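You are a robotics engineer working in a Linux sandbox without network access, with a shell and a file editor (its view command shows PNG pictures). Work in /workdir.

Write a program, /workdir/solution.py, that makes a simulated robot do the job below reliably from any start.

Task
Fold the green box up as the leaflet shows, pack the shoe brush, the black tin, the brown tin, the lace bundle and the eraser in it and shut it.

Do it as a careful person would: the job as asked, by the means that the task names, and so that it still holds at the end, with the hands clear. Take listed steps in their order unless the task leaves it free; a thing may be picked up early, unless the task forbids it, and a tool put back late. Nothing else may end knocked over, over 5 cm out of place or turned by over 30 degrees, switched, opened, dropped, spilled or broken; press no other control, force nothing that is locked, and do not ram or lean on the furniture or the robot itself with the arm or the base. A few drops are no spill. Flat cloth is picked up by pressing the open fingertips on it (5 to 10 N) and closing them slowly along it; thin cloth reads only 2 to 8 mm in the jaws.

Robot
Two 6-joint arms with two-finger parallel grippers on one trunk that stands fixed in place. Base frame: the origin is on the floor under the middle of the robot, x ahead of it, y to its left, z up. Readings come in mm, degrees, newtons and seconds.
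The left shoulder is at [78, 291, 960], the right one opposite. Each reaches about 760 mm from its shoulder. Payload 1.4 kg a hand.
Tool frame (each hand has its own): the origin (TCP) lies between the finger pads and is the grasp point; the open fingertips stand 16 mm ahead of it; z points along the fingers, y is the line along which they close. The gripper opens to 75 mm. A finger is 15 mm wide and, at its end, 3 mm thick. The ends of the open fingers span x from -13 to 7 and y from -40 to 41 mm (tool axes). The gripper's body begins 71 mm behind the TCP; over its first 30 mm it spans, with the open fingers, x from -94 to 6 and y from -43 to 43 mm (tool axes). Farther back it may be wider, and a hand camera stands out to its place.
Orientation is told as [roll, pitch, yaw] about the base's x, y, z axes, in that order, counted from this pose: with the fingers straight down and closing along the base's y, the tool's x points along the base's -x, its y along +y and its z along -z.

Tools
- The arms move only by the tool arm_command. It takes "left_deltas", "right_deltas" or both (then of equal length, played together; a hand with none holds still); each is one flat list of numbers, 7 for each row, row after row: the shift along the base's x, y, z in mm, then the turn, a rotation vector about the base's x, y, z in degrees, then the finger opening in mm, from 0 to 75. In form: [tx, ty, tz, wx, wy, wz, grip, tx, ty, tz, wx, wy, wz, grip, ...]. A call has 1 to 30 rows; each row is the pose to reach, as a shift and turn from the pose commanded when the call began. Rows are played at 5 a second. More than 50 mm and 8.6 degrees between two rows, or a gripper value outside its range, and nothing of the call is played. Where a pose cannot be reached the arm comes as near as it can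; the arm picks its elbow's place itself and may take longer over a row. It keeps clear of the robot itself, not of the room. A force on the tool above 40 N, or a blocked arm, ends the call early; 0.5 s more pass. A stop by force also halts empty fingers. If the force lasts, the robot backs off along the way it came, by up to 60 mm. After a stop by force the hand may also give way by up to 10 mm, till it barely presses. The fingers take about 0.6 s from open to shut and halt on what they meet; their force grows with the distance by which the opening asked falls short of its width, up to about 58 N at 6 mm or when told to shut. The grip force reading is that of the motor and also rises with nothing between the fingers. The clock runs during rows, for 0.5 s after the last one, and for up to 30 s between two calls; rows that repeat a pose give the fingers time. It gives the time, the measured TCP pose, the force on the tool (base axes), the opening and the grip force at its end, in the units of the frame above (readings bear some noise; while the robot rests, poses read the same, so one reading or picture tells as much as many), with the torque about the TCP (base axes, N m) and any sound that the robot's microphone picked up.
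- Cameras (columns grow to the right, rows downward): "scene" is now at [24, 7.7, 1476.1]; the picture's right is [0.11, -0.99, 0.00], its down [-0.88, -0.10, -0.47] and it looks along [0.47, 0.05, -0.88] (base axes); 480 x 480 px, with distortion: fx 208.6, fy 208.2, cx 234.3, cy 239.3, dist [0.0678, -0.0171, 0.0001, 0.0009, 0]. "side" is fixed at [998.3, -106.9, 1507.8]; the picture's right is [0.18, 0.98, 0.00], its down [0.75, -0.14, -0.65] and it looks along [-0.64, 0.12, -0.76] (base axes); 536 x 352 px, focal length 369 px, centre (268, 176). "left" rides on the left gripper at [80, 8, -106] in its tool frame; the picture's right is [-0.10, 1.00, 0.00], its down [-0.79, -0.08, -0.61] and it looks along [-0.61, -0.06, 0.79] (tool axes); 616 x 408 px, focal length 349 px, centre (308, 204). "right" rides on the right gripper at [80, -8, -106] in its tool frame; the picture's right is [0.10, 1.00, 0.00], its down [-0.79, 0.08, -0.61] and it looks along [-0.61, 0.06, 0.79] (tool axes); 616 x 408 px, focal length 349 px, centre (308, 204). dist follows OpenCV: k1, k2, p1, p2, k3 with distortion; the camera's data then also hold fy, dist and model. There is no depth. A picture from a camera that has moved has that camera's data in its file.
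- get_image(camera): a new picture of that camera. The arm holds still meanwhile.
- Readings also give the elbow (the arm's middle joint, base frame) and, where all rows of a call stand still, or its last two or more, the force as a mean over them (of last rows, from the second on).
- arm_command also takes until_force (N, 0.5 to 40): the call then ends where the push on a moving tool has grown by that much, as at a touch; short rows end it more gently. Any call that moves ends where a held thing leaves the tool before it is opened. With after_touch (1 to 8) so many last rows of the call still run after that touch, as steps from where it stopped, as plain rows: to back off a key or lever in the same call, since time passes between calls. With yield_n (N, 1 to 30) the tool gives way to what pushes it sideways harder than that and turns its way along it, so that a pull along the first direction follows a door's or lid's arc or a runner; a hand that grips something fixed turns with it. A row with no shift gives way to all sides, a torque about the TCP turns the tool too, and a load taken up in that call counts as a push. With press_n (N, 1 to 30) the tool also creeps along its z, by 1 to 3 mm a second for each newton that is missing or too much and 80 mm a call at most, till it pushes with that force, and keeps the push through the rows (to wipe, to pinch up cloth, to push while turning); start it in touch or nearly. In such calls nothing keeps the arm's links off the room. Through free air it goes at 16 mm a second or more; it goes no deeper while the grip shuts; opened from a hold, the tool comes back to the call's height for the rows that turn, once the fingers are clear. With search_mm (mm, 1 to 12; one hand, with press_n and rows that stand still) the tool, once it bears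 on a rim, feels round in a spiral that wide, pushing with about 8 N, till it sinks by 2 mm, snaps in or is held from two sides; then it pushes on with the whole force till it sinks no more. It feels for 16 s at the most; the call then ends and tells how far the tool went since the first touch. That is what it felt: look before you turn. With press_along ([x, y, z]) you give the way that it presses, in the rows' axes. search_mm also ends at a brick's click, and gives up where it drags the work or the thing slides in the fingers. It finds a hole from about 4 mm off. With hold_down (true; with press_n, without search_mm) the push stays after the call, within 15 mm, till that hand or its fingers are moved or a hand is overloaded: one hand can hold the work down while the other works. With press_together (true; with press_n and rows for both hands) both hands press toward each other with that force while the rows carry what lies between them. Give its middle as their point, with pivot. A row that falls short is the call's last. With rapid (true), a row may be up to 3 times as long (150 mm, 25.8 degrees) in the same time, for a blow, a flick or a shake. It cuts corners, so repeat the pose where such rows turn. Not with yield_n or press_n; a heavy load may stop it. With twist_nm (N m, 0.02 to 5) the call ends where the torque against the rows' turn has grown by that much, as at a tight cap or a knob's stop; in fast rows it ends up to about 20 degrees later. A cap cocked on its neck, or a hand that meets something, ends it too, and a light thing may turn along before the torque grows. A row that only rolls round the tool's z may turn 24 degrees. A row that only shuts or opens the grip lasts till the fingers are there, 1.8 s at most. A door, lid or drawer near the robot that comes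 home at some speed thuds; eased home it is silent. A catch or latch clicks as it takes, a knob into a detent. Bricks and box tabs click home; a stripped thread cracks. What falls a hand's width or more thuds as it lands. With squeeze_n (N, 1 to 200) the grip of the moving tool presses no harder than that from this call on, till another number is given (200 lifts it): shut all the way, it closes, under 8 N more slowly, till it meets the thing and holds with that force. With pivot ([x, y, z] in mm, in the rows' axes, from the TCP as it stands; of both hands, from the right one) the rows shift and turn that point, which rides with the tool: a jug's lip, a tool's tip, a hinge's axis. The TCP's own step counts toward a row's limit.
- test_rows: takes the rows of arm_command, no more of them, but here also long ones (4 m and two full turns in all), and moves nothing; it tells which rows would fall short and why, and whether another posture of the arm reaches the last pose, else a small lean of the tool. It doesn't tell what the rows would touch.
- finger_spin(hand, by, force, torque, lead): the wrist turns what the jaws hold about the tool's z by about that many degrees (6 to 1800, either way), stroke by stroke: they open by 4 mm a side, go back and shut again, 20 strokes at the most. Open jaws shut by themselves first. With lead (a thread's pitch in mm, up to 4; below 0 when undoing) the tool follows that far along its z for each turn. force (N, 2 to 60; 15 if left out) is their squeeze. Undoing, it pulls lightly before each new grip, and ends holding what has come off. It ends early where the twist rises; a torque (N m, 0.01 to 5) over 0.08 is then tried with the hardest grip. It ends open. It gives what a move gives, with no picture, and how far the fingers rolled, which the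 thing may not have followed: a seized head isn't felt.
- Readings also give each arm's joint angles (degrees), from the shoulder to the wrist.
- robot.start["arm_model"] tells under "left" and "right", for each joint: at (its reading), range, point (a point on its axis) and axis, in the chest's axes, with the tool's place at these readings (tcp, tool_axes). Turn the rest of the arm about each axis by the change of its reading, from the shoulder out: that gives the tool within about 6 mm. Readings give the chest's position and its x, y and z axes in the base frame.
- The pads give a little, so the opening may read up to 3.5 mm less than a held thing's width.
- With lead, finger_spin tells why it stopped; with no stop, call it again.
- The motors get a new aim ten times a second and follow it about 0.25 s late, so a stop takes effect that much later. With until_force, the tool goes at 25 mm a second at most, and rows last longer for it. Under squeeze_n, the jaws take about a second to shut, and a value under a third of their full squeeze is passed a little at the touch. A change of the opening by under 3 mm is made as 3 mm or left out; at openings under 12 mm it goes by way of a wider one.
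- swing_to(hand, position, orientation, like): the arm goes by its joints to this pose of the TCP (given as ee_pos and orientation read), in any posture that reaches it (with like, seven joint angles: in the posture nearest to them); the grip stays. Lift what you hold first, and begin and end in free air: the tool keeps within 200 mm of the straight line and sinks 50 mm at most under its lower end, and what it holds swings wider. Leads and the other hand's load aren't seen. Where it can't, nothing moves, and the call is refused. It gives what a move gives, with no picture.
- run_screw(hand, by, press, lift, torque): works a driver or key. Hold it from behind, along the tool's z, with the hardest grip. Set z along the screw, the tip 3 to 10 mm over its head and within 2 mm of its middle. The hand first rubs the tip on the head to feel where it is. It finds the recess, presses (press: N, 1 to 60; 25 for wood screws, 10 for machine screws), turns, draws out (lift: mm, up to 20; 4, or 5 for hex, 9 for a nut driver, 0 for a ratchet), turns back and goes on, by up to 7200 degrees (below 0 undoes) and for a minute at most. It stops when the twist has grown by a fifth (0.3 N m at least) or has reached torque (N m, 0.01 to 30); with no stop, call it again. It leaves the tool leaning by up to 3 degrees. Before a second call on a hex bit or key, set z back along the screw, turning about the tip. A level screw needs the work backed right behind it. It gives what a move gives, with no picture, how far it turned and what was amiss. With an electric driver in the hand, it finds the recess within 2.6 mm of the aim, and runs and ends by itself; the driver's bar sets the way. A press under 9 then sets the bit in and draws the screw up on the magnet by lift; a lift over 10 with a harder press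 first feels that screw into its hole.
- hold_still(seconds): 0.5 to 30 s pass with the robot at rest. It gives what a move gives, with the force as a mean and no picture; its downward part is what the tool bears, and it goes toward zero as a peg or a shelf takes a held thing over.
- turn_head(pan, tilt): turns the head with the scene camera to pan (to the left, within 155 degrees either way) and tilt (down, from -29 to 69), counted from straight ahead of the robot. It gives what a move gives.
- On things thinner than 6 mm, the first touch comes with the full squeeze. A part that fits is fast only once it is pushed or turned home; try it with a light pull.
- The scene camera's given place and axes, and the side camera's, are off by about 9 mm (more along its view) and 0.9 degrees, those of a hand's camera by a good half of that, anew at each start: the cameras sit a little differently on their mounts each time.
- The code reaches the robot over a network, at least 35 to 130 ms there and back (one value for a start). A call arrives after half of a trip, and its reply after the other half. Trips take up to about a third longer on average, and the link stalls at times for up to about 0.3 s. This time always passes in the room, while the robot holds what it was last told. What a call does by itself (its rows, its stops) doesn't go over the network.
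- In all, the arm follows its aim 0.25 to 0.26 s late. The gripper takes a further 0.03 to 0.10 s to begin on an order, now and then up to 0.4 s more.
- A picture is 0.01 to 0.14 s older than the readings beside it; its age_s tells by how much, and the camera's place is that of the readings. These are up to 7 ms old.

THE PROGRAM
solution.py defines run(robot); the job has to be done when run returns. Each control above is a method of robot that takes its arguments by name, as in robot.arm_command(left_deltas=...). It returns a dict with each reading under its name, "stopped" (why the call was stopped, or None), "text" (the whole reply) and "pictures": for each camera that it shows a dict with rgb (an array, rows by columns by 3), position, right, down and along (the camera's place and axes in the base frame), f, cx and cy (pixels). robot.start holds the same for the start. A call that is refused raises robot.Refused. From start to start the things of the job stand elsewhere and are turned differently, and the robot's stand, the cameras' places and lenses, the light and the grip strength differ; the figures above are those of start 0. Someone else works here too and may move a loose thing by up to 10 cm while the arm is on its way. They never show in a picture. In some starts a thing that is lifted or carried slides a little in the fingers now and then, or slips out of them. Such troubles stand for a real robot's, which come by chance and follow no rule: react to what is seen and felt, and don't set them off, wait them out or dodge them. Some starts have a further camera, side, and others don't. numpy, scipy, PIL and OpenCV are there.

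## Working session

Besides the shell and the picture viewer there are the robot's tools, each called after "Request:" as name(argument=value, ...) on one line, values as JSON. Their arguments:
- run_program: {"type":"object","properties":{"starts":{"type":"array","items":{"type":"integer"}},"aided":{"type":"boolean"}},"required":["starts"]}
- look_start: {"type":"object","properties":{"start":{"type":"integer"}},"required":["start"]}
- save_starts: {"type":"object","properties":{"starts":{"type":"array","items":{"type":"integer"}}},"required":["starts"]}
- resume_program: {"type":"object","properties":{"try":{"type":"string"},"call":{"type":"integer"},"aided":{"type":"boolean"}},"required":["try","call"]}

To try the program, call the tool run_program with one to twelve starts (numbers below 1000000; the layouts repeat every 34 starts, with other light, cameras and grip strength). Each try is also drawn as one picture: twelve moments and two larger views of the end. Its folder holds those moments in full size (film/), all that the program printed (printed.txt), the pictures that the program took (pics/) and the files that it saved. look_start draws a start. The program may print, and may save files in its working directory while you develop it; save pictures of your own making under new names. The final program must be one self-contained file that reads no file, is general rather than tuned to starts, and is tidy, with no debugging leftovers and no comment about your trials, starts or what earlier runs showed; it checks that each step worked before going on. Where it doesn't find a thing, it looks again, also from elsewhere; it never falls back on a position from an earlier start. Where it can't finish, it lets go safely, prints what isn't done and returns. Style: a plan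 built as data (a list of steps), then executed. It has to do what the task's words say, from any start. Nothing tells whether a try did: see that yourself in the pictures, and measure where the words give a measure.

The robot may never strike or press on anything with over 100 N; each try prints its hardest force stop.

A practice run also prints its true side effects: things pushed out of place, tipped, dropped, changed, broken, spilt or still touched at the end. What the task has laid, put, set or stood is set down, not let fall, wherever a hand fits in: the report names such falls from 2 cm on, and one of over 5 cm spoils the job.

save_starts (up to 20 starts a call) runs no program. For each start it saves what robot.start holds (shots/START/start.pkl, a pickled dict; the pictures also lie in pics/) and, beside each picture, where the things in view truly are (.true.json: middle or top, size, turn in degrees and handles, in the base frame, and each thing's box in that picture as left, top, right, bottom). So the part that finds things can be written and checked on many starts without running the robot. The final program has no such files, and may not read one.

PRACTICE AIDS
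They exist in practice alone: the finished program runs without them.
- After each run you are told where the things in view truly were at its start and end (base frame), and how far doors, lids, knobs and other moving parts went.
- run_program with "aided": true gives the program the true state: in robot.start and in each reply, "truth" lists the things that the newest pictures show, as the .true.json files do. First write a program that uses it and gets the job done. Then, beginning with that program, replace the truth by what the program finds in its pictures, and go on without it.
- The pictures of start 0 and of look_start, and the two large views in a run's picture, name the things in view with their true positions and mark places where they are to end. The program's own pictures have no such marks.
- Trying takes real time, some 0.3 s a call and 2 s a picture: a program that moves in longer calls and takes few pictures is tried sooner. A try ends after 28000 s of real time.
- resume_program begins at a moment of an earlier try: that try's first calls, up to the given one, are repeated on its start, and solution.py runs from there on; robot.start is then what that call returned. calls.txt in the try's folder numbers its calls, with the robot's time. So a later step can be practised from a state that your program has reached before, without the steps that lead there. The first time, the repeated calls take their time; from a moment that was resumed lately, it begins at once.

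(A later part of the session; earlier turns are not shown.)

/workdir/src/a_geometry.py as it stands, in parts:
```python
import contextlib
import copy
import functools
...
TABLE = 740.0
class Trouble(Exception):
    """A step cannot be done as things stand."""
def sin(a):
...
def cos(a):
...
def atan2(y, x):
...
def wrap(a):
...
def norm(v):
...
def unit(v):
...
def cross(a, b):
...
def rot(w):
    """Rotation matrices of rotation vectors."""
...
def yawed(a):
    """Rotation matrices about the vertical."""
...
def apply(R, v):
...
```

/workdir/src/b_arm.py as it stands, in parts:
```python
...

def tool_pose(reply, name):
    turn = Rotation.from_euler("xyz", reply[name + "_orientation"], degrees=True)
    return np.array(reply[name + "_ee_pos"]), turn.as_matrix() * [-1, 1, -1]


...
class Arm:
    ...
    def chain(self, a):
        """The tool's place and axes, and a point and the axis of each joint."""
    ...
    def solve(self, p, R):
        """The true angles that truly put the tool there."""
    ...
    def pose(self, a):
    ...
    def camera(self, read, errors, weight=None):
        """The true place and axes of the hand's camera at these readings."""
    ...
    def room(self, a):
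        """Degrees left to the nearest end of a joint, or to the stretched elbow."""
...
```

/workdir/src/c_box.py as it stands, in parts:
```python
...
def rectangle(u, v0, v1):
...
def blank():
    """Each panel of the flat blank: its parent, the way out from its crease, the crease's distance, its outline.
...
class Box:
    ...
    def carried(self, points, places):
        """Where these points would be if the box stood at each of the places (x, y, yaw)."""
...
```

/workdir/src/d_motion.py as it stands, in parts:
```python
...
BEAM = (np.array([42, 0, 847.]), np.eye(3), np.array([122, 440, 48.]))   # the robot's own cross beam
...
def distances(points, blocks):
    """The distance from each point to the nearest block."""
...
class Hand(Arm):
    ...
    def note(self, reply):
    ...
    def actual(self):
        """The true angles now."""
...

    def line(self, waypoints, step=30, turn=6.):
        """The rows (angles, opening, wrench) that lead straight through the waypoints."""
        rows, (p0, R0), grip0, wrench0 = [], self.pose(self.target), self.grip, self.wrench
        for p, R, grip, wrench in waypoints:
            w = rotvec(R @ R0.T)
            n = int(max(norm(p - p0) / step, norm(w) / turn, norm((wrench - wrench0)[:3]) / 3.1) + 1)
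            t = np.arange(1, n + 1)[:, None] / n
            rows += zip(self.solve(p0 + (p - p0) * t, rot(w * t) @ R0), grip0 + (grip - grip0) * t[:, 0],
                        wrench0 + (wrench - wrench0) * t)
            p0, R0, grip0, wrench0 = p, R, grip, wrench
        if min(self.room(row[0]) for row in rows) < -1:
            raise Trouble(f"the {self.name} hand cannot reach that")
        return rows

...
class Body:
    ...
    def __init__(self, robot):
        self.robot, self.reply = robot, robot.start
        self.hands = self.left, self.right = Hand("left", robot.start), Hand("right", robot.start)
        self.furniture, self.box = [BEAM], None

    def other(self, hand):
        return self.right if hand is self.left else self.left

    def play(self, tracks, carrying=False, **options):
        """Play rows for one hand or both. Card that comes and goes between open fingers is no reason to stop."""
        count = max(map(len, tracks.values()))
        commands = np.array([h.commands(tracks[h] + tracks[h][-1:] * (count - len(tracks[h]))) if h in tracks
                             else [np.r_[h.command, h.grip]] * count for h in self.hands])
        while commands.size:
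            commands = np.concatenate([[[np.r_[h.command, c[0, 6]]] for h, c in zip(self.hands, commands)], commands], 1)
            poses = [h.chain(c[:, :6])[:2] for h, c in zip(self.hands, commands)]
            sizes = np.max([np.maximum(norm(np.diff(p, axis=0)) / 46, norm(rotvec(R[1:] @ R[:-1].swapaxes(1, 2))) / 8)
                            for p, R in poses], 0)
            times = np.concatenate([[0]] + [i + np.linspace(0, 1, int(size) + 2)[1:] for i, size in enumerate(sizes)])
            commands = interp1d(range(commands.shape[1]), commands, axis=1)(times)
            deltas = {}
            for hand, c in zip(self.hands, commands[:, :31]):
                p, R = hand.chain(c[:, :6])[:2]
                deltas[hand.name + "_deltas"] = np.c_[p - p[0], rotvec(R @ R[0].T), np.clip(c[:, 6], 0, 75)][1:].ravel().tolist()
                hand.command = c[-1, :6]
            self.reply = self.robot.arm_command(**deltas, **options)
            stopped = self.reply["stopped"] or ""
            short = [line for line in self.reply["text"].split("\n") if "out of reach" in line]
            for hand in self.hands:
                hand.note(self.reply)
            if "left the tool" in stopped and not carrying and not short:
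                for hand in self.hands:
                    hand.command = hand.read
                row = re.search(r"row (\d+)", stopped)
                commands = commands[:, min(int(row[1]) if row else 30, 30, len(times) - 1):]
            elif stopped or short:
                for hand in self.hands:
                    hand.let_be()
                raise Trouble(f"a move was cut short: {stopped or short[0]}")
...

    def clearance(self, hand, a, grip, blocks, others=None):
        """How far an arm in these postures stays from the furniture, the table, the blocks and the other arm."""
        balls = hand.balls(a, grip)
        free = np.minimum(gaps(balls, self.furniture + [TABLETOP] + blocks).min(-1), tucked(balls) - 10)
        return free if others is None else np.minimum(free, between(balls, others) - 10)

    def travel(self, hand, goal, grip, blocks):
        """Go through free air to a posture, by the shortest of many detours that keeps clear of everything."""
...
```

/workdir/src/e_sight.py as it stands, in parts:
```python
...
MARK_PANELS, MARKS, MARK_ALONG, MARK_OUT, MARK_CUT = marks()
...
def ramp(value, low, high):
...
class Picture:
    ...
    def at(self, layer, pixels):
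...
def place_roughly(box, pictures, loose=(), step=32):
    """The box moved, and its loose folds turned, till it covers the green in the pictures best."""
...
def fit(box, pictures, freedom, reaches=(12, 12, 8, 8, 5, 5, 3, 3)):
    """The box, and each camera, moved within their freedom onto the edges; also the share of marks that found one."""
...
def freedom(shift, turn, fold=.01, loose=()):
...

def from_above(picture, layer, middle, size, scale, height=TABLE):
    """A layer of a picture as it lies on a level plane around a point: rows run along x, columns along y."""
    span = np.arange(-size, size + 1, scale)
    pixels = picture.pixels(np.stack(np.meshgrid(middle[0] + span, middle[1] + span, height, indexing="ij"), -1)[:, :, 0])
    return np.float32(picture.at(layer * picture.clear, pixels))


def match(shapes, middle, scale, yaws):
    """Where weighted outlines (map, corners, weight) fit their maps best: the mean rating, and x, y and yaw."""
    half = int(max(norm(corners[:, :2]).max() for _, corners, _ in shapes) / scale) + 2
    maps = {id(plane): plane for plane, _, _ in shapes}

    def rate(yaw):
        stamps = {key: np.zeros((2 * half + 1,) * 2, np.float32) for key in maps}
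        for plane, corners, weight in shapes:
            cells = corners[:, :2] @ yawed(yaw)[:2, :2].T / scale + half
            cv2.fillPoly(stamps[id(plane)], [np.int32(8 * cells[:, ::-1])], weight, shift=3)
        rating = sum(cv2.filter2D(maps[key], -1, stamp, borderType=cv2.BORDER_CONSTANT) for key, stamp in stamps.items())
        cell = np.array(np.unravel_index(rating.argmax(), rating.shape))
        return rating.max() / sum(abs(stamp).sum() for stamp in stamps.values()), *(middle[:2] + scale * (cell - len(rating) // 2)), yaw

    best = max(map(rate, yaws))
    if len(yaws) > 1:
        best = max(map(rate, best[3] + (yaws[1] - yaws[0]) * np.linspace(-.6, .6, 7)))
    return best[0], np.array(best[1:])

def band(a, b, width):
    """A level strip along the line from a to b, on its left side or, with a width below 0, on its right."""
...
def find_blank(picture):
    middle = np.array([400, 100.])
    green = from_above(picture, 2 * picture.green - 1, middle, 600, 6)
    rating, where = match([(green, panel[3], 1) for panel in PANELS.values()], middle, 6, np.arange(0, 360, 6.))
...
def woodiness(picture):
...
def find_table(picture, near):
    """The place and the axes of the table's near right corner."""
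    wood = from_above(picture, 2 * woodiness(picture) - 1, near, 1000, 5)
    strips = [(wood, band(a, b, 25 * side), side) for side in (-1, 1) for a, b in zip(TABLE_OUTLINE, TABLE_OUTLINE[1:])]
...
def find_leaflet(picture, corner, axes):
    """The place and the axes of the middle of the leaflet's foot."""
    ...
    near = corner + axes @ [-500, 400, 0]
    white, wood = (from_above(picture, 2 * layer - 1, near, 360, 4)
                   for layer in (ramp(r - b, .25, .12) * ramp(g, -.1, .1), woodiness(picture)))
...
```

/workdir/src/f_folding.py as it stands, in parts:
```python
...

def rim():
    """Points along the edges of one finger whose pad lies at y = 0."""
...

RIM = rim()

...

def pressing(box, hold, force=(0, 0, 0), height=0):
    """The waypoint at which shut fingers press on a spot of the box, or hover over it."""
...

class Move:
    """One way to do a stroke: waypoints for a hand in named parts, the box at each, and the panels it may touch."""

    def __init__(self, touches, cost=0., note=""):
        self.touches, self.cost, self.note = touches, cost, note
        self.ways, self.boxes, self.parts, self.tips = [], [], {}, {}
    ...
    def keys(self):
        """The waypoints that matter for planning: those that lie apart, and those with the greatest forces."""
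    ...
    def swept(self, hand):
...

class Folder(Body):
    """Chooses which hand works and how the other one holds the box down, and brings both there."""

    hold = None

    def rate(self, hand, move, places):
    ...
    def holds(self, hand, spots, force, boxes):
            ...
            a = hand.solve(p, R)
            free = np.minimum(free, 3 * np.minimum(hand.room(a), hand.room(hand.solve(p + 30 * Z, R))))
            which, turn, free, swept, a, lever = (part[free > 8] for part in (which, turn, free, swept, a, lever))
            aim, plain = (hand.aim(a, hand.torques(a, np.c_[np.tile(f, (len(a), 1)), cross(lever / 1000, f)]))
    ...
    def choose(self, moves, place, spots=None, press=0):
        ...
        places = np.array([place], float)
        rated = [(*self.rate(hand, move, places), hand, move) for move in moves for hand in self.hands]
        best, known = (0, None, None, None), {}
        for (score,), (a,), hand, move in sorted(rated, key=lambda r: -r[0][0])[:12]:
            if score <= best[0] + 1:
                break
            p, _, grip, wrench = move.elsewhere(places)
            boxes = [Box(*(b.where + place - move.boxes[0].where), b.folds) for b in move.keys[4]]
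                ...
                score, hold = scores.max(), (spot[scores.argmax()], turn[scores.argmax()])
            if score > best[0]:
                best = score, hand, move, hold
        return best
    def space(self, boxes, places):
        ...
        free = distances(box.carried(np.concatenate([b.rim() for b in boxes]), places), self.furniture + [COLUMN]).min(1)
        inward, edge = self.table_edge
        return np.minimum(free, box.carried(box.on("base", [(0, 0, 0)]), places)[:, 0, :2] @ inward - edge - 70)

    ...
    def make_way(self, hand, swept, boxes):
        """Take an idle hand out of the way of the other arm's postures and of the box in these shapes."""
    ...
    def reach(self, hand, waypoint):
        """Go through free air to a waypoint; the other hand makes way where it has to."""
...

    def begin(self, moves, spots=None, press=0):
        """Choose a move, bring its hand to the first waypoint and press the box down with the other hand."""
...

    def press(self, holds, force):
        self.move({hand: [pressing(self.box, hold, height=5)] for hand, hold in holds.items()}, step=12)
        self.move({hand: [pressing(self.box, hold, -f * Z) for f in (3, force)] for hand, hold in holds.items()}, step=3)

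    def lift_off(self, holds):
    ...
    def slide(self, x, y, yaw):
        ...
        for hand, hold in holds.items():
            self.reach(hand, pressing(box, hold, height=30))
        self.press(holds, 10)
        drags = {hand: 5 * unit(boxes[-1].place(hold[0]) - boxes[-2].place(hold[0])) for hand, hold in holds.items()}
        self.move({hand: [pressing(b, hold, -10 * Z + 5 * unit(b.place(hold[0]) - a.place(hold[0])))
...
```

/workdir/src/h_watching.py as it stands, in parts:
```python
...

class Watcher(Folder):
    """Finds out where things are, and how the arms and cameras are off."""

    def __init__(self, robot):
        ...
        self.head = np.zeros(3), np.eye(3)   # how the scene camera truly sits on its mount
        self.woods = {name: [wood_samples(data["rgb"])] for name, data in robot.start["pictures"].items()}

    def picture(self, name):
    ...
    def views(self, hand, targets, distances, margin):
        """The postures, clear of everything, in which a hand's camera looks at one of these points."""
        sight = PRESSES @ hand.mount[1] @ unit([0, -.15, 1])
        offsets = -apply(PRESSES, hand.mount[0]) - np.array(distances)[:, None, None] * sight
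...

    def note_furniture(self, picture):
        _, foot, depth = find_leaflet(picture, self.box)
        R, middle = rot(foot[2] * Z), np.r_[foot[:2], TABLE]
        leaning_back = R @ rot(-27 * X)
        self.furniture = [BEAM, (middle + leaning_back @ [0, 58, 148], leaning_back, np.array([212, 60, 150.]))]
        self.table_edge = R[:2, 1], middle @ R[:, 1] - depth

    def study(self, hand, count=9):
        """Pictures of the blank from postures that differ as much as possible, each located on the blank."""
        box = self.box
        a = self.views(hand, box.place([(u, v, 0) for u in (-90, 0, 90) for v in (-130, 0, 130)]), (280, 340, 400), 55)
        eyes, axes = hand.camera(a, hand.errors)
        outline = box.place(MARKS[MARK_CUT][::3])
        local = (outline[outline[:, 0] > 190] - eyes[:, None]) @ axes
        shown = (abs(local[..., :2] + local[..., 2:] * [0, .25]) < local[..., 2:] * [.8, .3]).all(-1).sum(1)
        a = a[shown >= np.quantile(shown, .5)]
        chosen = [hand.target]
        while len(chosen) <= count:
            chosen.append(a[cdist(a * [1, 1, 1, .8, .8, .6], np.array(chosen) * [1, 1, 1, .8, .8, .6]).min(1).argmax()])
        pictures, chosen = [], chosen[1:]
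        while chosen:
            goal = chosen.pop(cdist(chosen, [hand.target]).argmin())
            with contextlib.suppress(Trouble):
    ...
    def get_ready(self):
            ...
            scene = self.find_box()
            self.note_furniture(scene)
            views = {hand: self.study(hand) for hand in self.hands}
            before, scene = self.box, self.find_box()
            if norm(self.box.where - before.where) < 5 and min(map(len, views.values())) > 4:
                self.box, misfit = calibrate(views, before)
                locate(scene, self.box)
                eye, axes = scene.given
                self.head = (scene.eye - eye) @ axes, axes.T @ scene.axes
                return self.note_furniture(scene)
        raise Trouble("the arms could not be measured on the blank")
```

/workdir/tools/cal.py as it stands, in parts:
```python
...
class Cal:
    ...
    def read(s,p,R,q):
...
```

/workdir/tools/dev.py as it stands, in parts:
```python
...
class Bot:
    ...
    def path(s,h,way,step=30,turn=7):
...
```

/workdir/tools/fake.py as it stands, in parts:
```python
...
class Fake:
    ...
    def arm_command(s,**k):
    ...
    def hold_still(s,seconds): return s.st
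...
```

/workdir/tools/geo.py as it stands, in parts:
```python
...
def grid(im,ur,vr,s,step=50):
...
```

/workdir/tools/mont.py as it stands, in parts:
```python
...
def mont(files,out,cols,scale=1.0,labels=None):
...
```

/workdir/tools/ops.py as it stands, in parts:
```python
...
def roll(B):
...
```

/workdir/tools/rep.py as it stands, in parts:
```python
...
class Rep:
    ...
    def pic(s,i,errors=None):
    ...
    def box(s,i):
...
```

```bash
cd /workdir; python3 - <<'E'
s=open('src/e_sight.py').read()
a=s.index('def from_above');b=s.index('def match')
s=s[:a]+'''def from_above(picture, layer, middle, size, scale, yaw=0.):
    """A layer of a picture as it lies on the level plane around a point: rows run along x, columns along y."""
    span = np.arange(-size, size + 1, scale)
    pixels = picture.pixels(middle + np.stack(np.meshgrid(span, span, 0, indexing="ij"), -1)[:, :, 0] @ yawed(yaw).T)
    return np.float32(picture.at(layer * picture.clear, pixels))


'''+s[b:]
s=s.replace("middle = np.array([400, 100.])","middle = np.array([400, 100, TABLE])")
s+='''

BOARD = np.array([95, 150, 9.])   # half its width and length, and its height


def find_board(picture, corner, axes):
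    """The place and the axes of the middle of the goods board, which is darker than the table."""
    r, g, b = picture.colours
    near, wood = corner + axes @ [-170, 210, BOARD[2]], ramp(r - b, .16, .32)
    level = from_above(picture, np.where(wood > .5, g, np.nan), near, 200, 8)
    shade = from_above(picture, wood * ramp(np.nanmedian(level) - g, -.12, .08), near, 300, 3)
    outline = np.array(rectangle(BOARD[0], -BOARD[1], BOARD[1]) * 2)
    strips = [(shade, band(a, b, 14 * side), side) for side in (-1, 1) for a, b in zip(outline[:4], outline[1:])]
    x, y, yaw = match(strips, near, 3, atan2(axes[1, 0], axes[0, 0]) + np.arange(-24, 25, 4.))[1]
    return np.array([x, y, TABLE]), yawed(yaw)


# The length, width and height of each of the goods, and the middle height of the part that shows its colour.
GOODS = {"shoe brush": (110, 34, 23, 19), "black tin": (55, 55, 20, 12), "brown tin": (55, 55, 20, 12),
         "lace bundle": (74, 24, 17, 10), "eraser": (50, 30, 20, 10)}


def likeness(picture, name):
    """How much each pixel looks like one of the goods."""
    r, g, b = picture.colours
    if name == "black tin":
        return ramp(g, -.3, -.75) * ramp(abs(r - g - .04), .24, .16)
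    if name == "brown tin":
        return ramp(r - g, .22, .36) * ramp(g - b, .22, .34) * ramp(g, 0, -.25)
    if name == "lace bundle":
        return np.maximum(ramp(r - g, .25, .42) * ramp(g - b, .38, .28), .6 * ramp(g, -.2, 0) * ramp(abs(r - b - .1), .22, .14) * ramp(r - g, -.1, -.03))
    if name == "eraser":
        return ramp(g - b, .45, .65) * ramp(r - g, .42, .32) * ramp(r - g, -.1, 0)
    return ramp(g, -.45, .25) ** 2 * ramp(abs(r - g - .17), .14, .08) * ramp(abs(g - b - .36), .24, .16)


def find_good(picture, name, near, size):
    """How well one of the goods stands out from all sides, somewhere around a point on its support; its place and yaw."""
    length, width, _, height = GOODS[name]
    scale, layer = 2 if size < 200 else 4, likeness(picture, name)
    inside, band_width = np.array([length, width]) * (.8 if length == width else .92), 10
    size, yaws = scale * round((size + length / 2 + 20) / scale), np.arange(0, 90, 30.) if length == width else np.arange(0, 180, 9.)
    span, ratings = np.arange(-size, size + 1, scale), []

    def mean(plane, sides):
        return cv2.blur(plane, tuple(2 * np.int32(sides[::-1] / scale / 2) + 1), borderType=cv2.BORDER_CONSTANT)

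    for yaw in yaws:
        plane = from_above(picture, layer, near + height * Z, size, scale, yaw)
        around = [np.roll(mean(plane, np.where(np.arange(2) == axis, band_width, inside)), side * round((extent / 2 + 9) / scale), axis)
                  for axis, extent in enumerate((length, width)) for side in (-1, 1)]
        ratings.append(mean(plane, inside) - (np.max(around, 0) + np.mean(around, 0)) / 2)
    ratings = np.array(ratings)
    turns, rows, columns = np.nonzero(ratings > ratings.max() - .15 * abs(ratings.max()) - 1e-6)
    values, yaws = ratings[turns, rows, columns], yaws[turns]
    places = near + apply(yawed(yaws), np.c_[span[rows], span[columns], 0 * rows])
    weights = (values - values.min() + 1e-3) * (norm(places - places[values.argmax()]) < 20)
    return values.max(), weights @ places / weights.sum(), atan2(weights @ sin(2 * yaws), weights @ cos(2 * yaws)) / 2
'''
open('src/e_sight.py','w').write(s)
E
cat > /tmp/t.py <<'E'
import sys,json;sys.path.insert(0,'/workdir/tools')
from rep import *
for s,k in (('068_start8',[-3,-2,-1,19]),('067_start12',[-2,-1,0]),('068_start7',[-1]),('068_start27',[-1]),('068_start5',[-1]),('068_start20',[-1]),('068_start33',[-1]),('068_start14',[-1,0])):
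    R=Rep(s);R.B.head=R.r['state']['head'];T=R.log[-1][2];E=[h.errors for h in R.r['state']['hands']]
    for i in range(len(R.log)): R.pic(i) if i%3==0 else 0
    for i in k:
        P=R.pic(i,E);t0=time.time();print(s[9:],R.log[i][0][0],end=' ')
        if R.log[i][0]=='scene':
            _,o,A=find_table(P,R.box(0).origin);p,Rb=find_board(P,o,A);t=T['goods board'];print('board',(p-t['centre'])[:2].round(),round(wrap(2*(atan2(Rb[1,0],Rb[0,0])-t['yaw']))/2),end=' ')
        t0=time.time()
        for n in GOODS:
            t=T[n];rt,p,yaw=find_good(P,n,np.r_[T['shoe brush']['centre'][:2],749],330 if R.log[i][0]=='scene' else 150)
            print(n[:5],round(float(rt),2),(p-t['centre'])[:2].round().astype(int),'' if 'tin' in n else round(wrap(2*(yaw-t['yaw']-90*(n=='eraser')))/2),end='; ')
        print(round(time.time()-t0,1))
E
python3 /tmp/t.py
```

```text
8 r shoe  0.34 [-3 -4] 0; black 0.81 [-148  -42] ; brown 0.02 [158 112] ; lace  0.78 [-3 -5] 0; erase 0.56 [11  7] 56; 0.2
8 r shoe  0.63 [-3 -6] -1; black 0.65 [-2 -9] ; brown 0.1 [108 142] ; lace  0.79 [-3 -8] 0; erase 0.96 [-1 -8] -1; 0.2
8 r shoe  0.63 [-3 -6] -1; black 0.62 [  82 -114] ; brown 0.09 [107 142] ; lace  0.78 [-3 -8] -1; erase 0.96 [-1 -8] 0; 0.2
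8 s board [-5. -6.] -2 shoe  0.63 [ 6 -8] 0; black 0.69 [-3 -8] ; brown 0.8 [-2 -7] ; lace  0.63 [ 5 -7] -1; erase 0.54 [ 6 -6] 14; 0.2
12 r shoe  0.51 [-38 150] 1; black 0.65 [ 128 -136] ; brown 0.67 [-5 13] ; lace  0.09 [197  77] 31; erase 0.99 [-2  9] 1; 0.2
12 r shoe  0.54 [-5 12] 3; black 0.59 [ 128 -154] ; brown 0.66 [-6 14] ; lace  0.1 [195  78] 24; erase 0.97 [-2 10] 1; 0.2
12 s board [-6.  9.] 3 shoe  0.65 [ 4 10] 2; black 0.66 [-2 13] ; brown 0.84 [ 4 12] ; lace  0.63 [-1  7] 1; erase 0.39 [4 5] -45; 0.1
7 s board [-10. -84.] 8 shoe  0.63 [ 9 -9] 0; black 0.67 [ 8 -8] ; brown 0.81 [ 11 -11] ; lace  0.67 [ 4 -8] 0; erase 0.55 [  6 -12] 0; 0.2
27 s board [ 3. -1.] 1 shoe  0.58 [18  5] -1; black 0.57 [12  6] ; brown 0.8 [18  6] ; lace  0.57 [12  1] -2; erase 0.47 [14  0] 11; 0.2
5 s board [-6. -5.] -1 shoe  0.63 [ 6 -6] 1; black 0.67 [ 1 -4] ; brown 0.79 [ 5 -6] ; lace  0.68 [ 1 -7] 1; erase 0.56 [  3 -10] 3; 0.1
20 s board [ 3. -4.] 0 shoe  0.59 [ 10 -10] 0; black 0.58 [ 8 -6] ; brown 0.84 [12 -9] ; lace  0.53 [  4 -11] 0; erase 0.32 [  2 -20] 88; 0.2
33 s board [-34. -87.] -5 shoe  0.72 [  3 -13] 0; black 0.68 [ 1 -9] ; brown 0.86 [  6 -13] ; lace  0.59 [ -1 -12] 1; erase 0.32 [ -5 -26] -84; 0.2
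14 s board [-90.  12.] 4 shoe  0.42 [-213  392] 5; black 0.73 [-4 -8] ; brown 0.14 [-321  219] ; lace  0.63 [-7 -4] 0; erase 0.52 [-7 -7] 15; 0.1
14 s board [-90.  12.] 4 shoe  0.42 [-213  392] 5; black 0.74 [-587 -155] ; brown 0.12 [-321  219] ; lace  0.63 [-7 -4] 0; erase 0.52 [-7 -7] 14; 0.1
```

```bash
cd /workdir; cat > /tmp/t.py <<'E'
import sys,json;sys.path.insert(0,'/workdir/tools')
from rep import *
ims=[]
for s,i in (('068_start7',-1),('068_start33',-1),('068_start14',-1),('068_start20',-1),('068_start8',-1),('067_start12',-1)):
    R=Rep(s);R.B.head=R.r['state']['head'];T=R.log[-1][2];E=[h.errors for h in R.r['state']['hands']]
    for j in range(len(R.log)): R.pic(j) if j%3==0 else 0
    P=R.pic(i,E);r,g,b=P.colours;near=np.array(T['goods board']['centre'])
    ims.append(Image.fromarray(np.uint8(255*np.stack([from_above(P,l,near,300,2) for l in(ramp(g,-.4,.4),ramp(g,-.4,.4),ramp(r-b,.16,.32))],-1))))
mont(ims,'v/a.png',3,1.)
E
python3 /tmp/t.py
```

```text
(no output)
```

View /workdir/v/a.png

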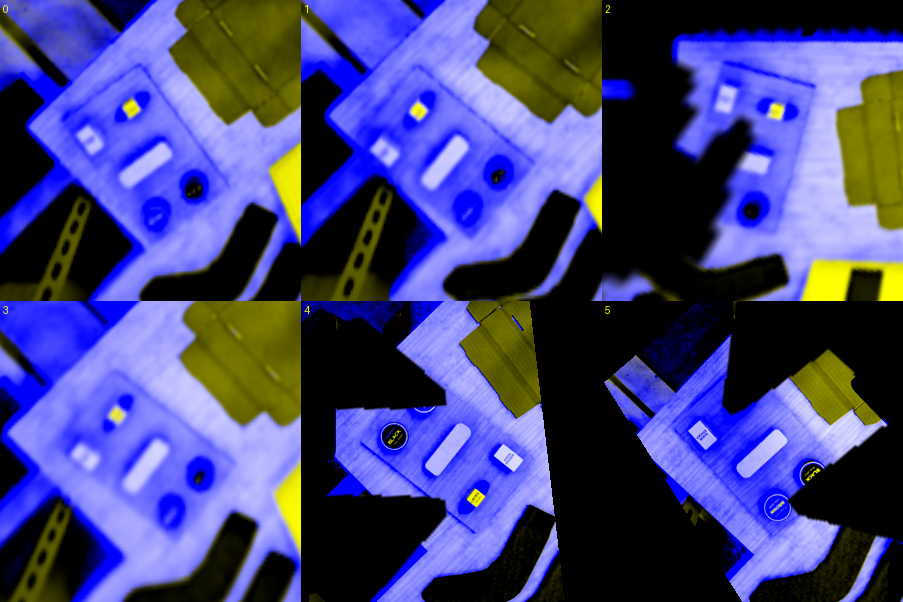

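```bash
cd /workdir; cp -r src /tmp/src_old; python3 - <<'E'
import re
s=open('src/e_sight.py').read()
a=s.index('BOARD = np.array');b=s.index('# The length, width and height of each')
s=s[:a]+s[b:]
a=s.index('def from_above');b=s.index('def match')
s=s[:a]+'''def grid(middle, size, scale, yaw=0.):
    """Points on the level plane around a point: rows run along x, columns along y."""
    span = np.arange(-size, size + 1, scale)
    return middle + np.stack(np.meshgrid(span, span, 0, indexing="ij"), -1)[:, :, 0] @ yawed(yaw).T


def from_above(picture, layer, points):
    return np.float32(picture.at(layer * picture.clear, picture.pixels(points)))


'''+s[b:]
s=s.replace("2 * picture.green - 1, middle, 600, 6)","2 * picture.green - 1, grid(middle, 600, 6))")
s=s.replace("2 * woodiness(picture) - 1, near, 1000, 5)","2 * woodiness(picture) - 1, grid(near, 1000, 5))")
s=s.replace("2 * layer - 1, near, 360, 4)","2 * layer - 1, grid(near, 360, 4))")
s=s[:s.index('def find_good')]+'''def find_good(picture, name, near, size, possible):
    """How well one of the goods stands out on all sides, somewhere around a point on its support; its place and yaw."""
    length, width, _, height = GOODS[name]
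    scale, layer, round_one = 2 if size < 200 else 4, likeness(picture, name), length == width
    inside, yaws = np.array([length, width]) * (.8 if round_one else .92), np.arange(0, 90, 30.) if round_one else np.arange(0, 180, 9.)

    def mean(plane, sides):
        return cv2.blur(plane, tuple(2 * np.int32(sides[::-1] / scale / 2) + 1), borderType=cv2.BORDER_CONSTANT)

    def rate(points):
        plane = from_above(picture, layer, points + height * Z)
        around = [np.roll(mean(plane, np.where(np.arange(2) == axis, 10, inside)), side * round((extent / 2 + 9) / scale), axis)
                  for axis, extent in enumerate((length, width)) for side in (-1, 1)]
        return (mean(plane, inside) - (np.max(around, 0) + np.mean(around, 0)) / 2) * (norm(points - near) < size) * possible(points)

    places = np.array([grid(near, size + length / 2 + 20, scale, yaw) for yaw in yaws])
    ratings = np.array([rate(points) for points in places])
    best = ratings >= .85 * ratings.max()
    ratings, places, yaws = ratings[best], places[best], yaws[best.nonzero()[0]]
    weights = (ratings - ratings.min() + 1e-3) * (norm(places - places[ratings.argmax()]) < 20)
    return ratings.max(), weights @ places / weights.sum(), atan2(weights @ sin(2 * yaws), weights @ cos(2 * yaws)) / 2
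'''
open('src/e_sight.py','w').write(s)

f=open('src/f_folding.py').read()
a=f.index('def rim():');b=f.index('def pressing(')
part=f[a:b];f=f[:a]+f[b:]
arm=open('src/b_arm.py').read()
i=arm.index('def tool_pose');arm=arm[:i]+part.replace('def rim():','def finger_rim():').replace('RIM = rim()','RIM = finger_rim()').rstrip()+'\n\n\n'+arm[i:]
open('src/b_arm.py','w').write(arm);open('src/g_folding.py','w').write(f)
E
git init -q . 2>/dev/null; rm src/f_folding.py; mv src/g_strokes.py src/h_strokes.py; mv src/h_watching.py src/f_watching.py; ls src; which git
```

```text
a_geometry.py
b_arm.py
c_box.py
d_motion.py
e_sight.py
f_watching.py
g_folding.py
h_strokes.pywhich: no git in (/usr/local/sbin:/usr/local/bin:/usr/sbin:/usr/bin:/sbin:/bin)
```

```bash
cd /workdir; python3 - <<'E'
s=open('src/d_motion.py').read()
s=s.replace("""        self.furniture, self.box = [BEAM], None
""","""        self.furniture, self.box = [BEAM], None
        self.carrying, self.clicks = False, 0
""")
s=s.replace('''    def play(self, tracks, carrying=False, **options):''','''    def take_in(self, reply):
        self.reply = reply
        self.clicks += sum(line.count("click") for line in reply["text"].split("\\n") if line.startswith("heard"))
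        for hand in self.hands:
            hand.note(reply)

    def wait(self, seconds):
        self.take_in(self.robot.hold_still(seconds=seconds))

    def play(self, tracks, **options):''')
s=s.replace("self.reply = self.robot.arm_command(**deltas, **options)","self.take_in(self.robot.arm_command(**deltas, **options))")
s=s.replace("""            for hand in self.hands:
                hand.note(self.reply)
            if "left the tool" in stopped and not carrying""","""            if "left the tool" in stopped and not self.carrying""")
s=s.replace('''    def line(self, waypoints''','''    def lag(self):
        """How far the TCP stays behind where it is meant to be."""
        return self.pose(self.target)[0] - self.pose(self.actual())[0]

    def line(self, waypoints''')
s=s.replace('''    def clearance(self, hand, a, grip, blocks, others=None):''','''    def grasp(self, hand, grip, **options):
        self.play({hand: [(hand.target, grip, hand.wrench)] * 6}, **options)

    def clearance(self, hand, a, grip, blocks, others=None):''')
open('src/d_motion.py','w').write(s)

s=open('src/f_watching.py').read()
s=s.replace('''

class Watcher(Folder):''','''# What stands around the work, from corner to corner in the table's axes: cloths, socks, shelf board, lasts and post.
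SURROUNDINGS = np.array([[(-1200, 400, 0), (-745, 680, 52)], [(-240, 395, 0), (85, 660, 10)], [(25, -800, 220), (450, 200, 295)],
                         [(105, -800, 295), (450, 0, 380)], [(20, 160, -100), (65, 215, 900)]], float)


def shown(hand, a, points):
    """The share of these points that a hand's camera would show in each posture, past its fingers and the beam."""
    eyes, axes = hand.camera(a, hand.errors)
    local = (points - eyes[:, None]) @ axes
    right, down = np.moveaxis(local[..., :2] / np.maximum(local[..., 2:], 1), -1, 0)
    framed = (abs(right) < .82) & (down > -.55) & (down < np.where(abs(right) < .2, .25, -.08))
    return (framed & (distances(np.linspace(points, eyes[:, None], 7), [BEAM]).min(0) > 0)).mean(1)


class Watcher(Body):''')
s=s.replace('''        self.woods = {name''','''        self.goods, self.board = {}, None    # each of the goods with its place and yaw; the board as a block
        self.woods = {name''')
s=s.replace("unit([0, -.15, 1])","unit([0, -.25, 1])")
a=s.index("    def note_furniture");b=s.index("        chosen = [hand.target]")
s=s[:a]+'''    def note_furniture(self, picture):
        rating, corner, axes = find_table(picture, self.box.origin)
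        foot, turn = find_leaflet(picture, corner, axes)
        leaning_back = turn @ rot(-27 * X)
        self.table, self.head_place = (corner, axes), picture.eye
        self.room = [BEAM, (foot + leaning_back @ [0, 58, 148], leaning_back, np.array([212, 60, 150.]))]
        self.room += [(corner + axes @ (low + high) / 2, axes, (high - low) / 2) for low, high in SURROUNDINGS]
        self.furniture = self.room

    def inland(self, points):
        """How far points lie within the table's near edge and its right end."""
        corner, axes = self.table
        along, back, _ = np.moveaxis((points - corner) @ axes, -1, 0)
        return np.minimum(np.minimum(back, -along), np.minimum(along + 1000, 715 - back))

    def study(self, hand, count=9):
        """Pictures of the blank from postures that differ as much as possible, each located on the blank."""
        box = self.box
        a = self.views(hand, box.place([(u, v, 0) for u in (-90, 0, 90) for v in (-130, 0, 130)]), (280, 340, 400), 55)
        share = shown(hand, a, box.place(MARKS[MARK_CUT][::8]))
        a = a[share >= np.median(share)]
'''+s[b:]
s=s.replace('''                return self.note_furniture(scene)
        raise Trouble("the arms could not be measured on the blank")
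''','''                self.note_furniture(scene)
                return self.find_board()
        raise Trouble("the arms could not be measured on the blank")

    def lookout(self, hand, points, variety=0.):
        """Bring a hand to a near posture from which its camera shows most of these points."""
        middle = points.mean(0)
        a = self.views(hand, [middle], (300, 370, 440), 45)
        aside = norm(cross(hand.chain(a)[0] - middle, unit(self.head_place - middle)))
        costs = abs((a - hand.target) * [1, 1, 1, .8, .7, .6]).max(1, initial=0) / 100 + .7 * ramp(aside, 200, 80)
        costs += variety * self.random.normal(size=len(a)) - 2.5 * shown(hand, a, points)
        for goal in a[costs.argsort()[:3]]:
            with contextlib.suppress(Trouble):
                return self.travel(hand, goal, 75, self.box.blocks())

    def see(self, loose=(), step=32):
        """Fit the box to a picture from each camera; gives the share of its edges that were found."""
        pictures = [self.picture(name) for name in ("scene", "left", "right")]
        self.box, share = fit(place_roughly(self.box, pictures, loose, step), pictures, freedom(6, 2, 1, loose))
        return share

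    def look(self, loose=()):
        """Find out where the box is and how these panels stand; from elsewhere, if it is not seen well."""
        for variety in (0, .3, .6):
            points = np.concatenate([self.box.rim()[::5]] + [self.box.on(name, PANELS[name][3]) for name in loose])
            for hand in self.hands:
                self.lookout(hand, points, variety)
            if self.see(loose, 64 if variety else 32) > .4:
                return
            loose = list(PANELS)[1:] if variety else loose

    def glance(self):
        """With the hands at the box, make sure that it is still where it was."""
        before = self.box
        self.see()
        if norm((self.box.where - before.where) * [1, 1, 3]) > 14:
            raise Trouble("the box has been moved")

    def support(self, point):
        """The height of what lies under a point: the table, the board or the box's base."""
        blocks = self.box.blocks()[:1] + [self.board] * bool(self.board)
        return max([TABLE] + [middle[2] + half[2] for middle, axes, half in blocks if (abs((point - middle) @ axes) < half)[:2].all()])

    def spot(self, picture, name, near, size, least=.4):
        """Note where one of the goods lies, if a picture shows it around a point."""
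        rating, place, yaw = find_good(picture, name, near, size, lambda points: self.inland(points) > 5)
        ray = place + GOODS[name][3] * Z - picture.eye
        if rating > least:
            self.goods[name] = place + ray * (self.support(place) - place[2]) / ray[2], yaw
        return rating > least

    def find_goods(self, names):
        """Look for goods all over the table, and then with a hand's camera at one likely place after another."""
        (corner, axes), scene = self.table, self.picture("scene")
        hints = [find_good(scene, name, corner + axes @ [-400, 250, 5], 520, lambda points: self.inland(points) > 5)[1] for name in names]
        places = [np.median(hints, 0), self.box.origin] + [corner + axes @ [along, 200, 5] for along in (-170, -400, -700)]
        for variety, middle, hand in itertools.product((0, .5), places, (self.right, self.left)):
            self.lookout(hand, grid(middle, 110, 55).reshape(-1, 3), variety)
            picture = self.picture(hand.name)
            names = [name for name in names if not (self.spot(picture, name, middle, 190) and
                     picture.at(picture.clear, picture.pixels(outline(name, *self.goods[name]))).min() > .5)]
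            if not names:
                return
        for name in names:
            self.goods.pop(name, None)
        raise Trouble(f"the {names[0]} is nowhere to be seen")

    def find_board(self):
        """The board lies under the goods, and the brush lies across it."""
        self.find_goods(list(GOODS))
        middle, axes = np.mean([place for place, _ in self.goods.values()], 0), yawed(self.goods["shoe brush"][1])
        self.board = np.r_[middle[:2], TABLE + 4.5], axes, np.array([95, 150, 4.5])
        self.furniture = self.room + [(self.board[0], axes, np.array([97, 152, 28.]))]
        self.goods = {}
''')
s=s.replace('''        self.goods, self.board''','''        self.random = np.random.default_rng(0)
        self.goods, self.board''')
open('src/f_watching.py','w').write(s)

s=open('src/e_sight.py').read()
s=s.replace('''def likeness(picture, name):''','''def outline(name, place, yaw):
    """Points around the foot of one of the goods."""
    length, width = GOODS[name][:2]
    turns = np.arange(0, 360, 30.)
    points = np.c_[cos(turns), sin(turns), 0 * turns]
    if length != width:
        points = np.clip(2 * points, -1, 1)
    return place + points * [length / 2, width / 2, 0] @ yawed(yaw).T


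def likeness(picture, name):''')
open('src/e_sight.py','w').write(s)

s=open('src/g_folding.py').read()
s=s.replace('''class Move:
''','''def stroke(function):
    """The moves that a function makes can be told apart, and worked out anew for the box as it is seen later."""
    def make(box, *arguments):
        move = function(box, *arguments)
        move.name, move.anew = repr([function.__name__, *arguments]), lambda box: make(box, *arguments)
        return move
    return make


class Move:
''')
s=s.replace('''cost=0., note=""):
        self.touches, self.cost, self.note = touches, cost, note''','''cost=0.):
        self.touches, self.cost = touches, cost''')
s=s.replace('''class Folder(Body):
    """Chooses which hand works and how the other one holds the box down, and brings both there."""

    hold = None
''','''class Folder(Watcher):
    """Chooses which hand works and how the other one holds the box down, and brings both there."""

    def __init__(self, robot):
        super().__init__(robot)
        self.hold, self.tried = None, collections.Counter()
''')
s=s.replace('''            free = np.minimum(free, 3 * np.minimum(hand.room(a), hand.room(hand.solve(p + 30 * Z, R))))
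''','''            free = np.min([free, 3 * hand.room(a), 3 * hand.room(hand.solve(p + 30 * Z, R)), self.inland(p + lever)], 0)
''')
s=s.replace('''        rated = [(*self.rate(hand, move, places), hand, move) for move in moves for hand in self.hands]
        best, known = (0, None, None, None), {}
        for (score,), (a,), hand, move in sorted(rated, key=lambda r: -r[0][0])[:12]:
            if score <= best[0] + 1:
                break
''','''        rated = [(.6 ** self.tried[move.name], *self.rate(hand, move, places), hand, move) for move in moves for hand in self.hands]
        best, known = (0, None, None, None), {}
        for trust, (score,), (a,), hand, move in sorted(rated, key=lambda r: -r[0] * r[1][0])[:12]:
            if trust * score <= best[0] + 1:
                break
''')
s=s.replace('''            if score > best[0]:
                best = score, hand, move, hold''','''            if trust * score > best[0]:
                best = trust * score, hand, move, hold''')
s=s.replace('''        inward, edge = self.table_edge
        return np.minimum(free, box.carried(box.on("base", [(0, 0, 0)]), places)[:, 0, :2] @ inward - edge - 70)''','''        return np.minimum(free, self.inland(box.carried(box.on("base", [(0, 0, 0)]), places)[:, 0]) - 70)''')
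a=s.index("    def begin(");b=s.index("    def press(")
s=s[:a]+'''    def begin(self, hand, move, hold, press=0):
        """Bring a hand to a move's first waypoint, and press the box down with the other one; gives the move as it is now."""
        if hand is None:
            raise Trouble("the hands find no room to work")
        other = self.other(hand)
        self.make_way(other, move.swept(hand), move.keys[4])
        self.reach(hand, move.ways[0])
        if hold:
            self.travel(other, other.solve(*pressing(self.box, hold, height=30)[:2]), 0, self.box.blocks())
        self.glance()
        self.tried[move.name] += 1
        if hold:
            self.hold = other, hold, press
            self.press({other: hold}, press)
        return hand, move.anew(self.box)

'''+s[b:]
s=s.replace('''            self.reach(hand, pressing(box, hold, height=30))
        self.press(holds, 10)''','''            self.reach(hand, pressing(box, hold, height=30))
        self.glance()
        self.press(holds, 10)''')
s=s.replace('''holds.items()}

            if max(map(norm''','''holds.items()}
            if max(map(norm''')
open('src/g_folding.py','w').write(s)
s=open('src/a_geometry.py').read()
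s=s.replace("import contextlib\n","import collections\nimport contextlib\n")
open('src/a_geometry.py','w').write(s)
E
grep -n "Move(" src/h_strokes.py
```

```text
35:    move = Move(family(name) + ["base"], .4 * skew, (spot[:2], flip, skew))
75:    move = Move([name, *brushes], max(146 - top, 0) / 5, (spot[:2], heading[:2], flip, top, steady))
108:    move = Move(family("front") + ["base", "left front ear", "right front ear"], abs(slant) / 10, (u, flip, slant))
141:    move = Move(touches, 0, (wall, along, slant, flip))
172:    move = Move(family("back") + ["base"], abs(slant) / 10 + (60 - end) / 4, (leaf, spot[:2], flip, slant, lean, end))
209:    move = Move(family("back") + ["base"], abs(slant) / 10, (u, flip, slant, lean))
```

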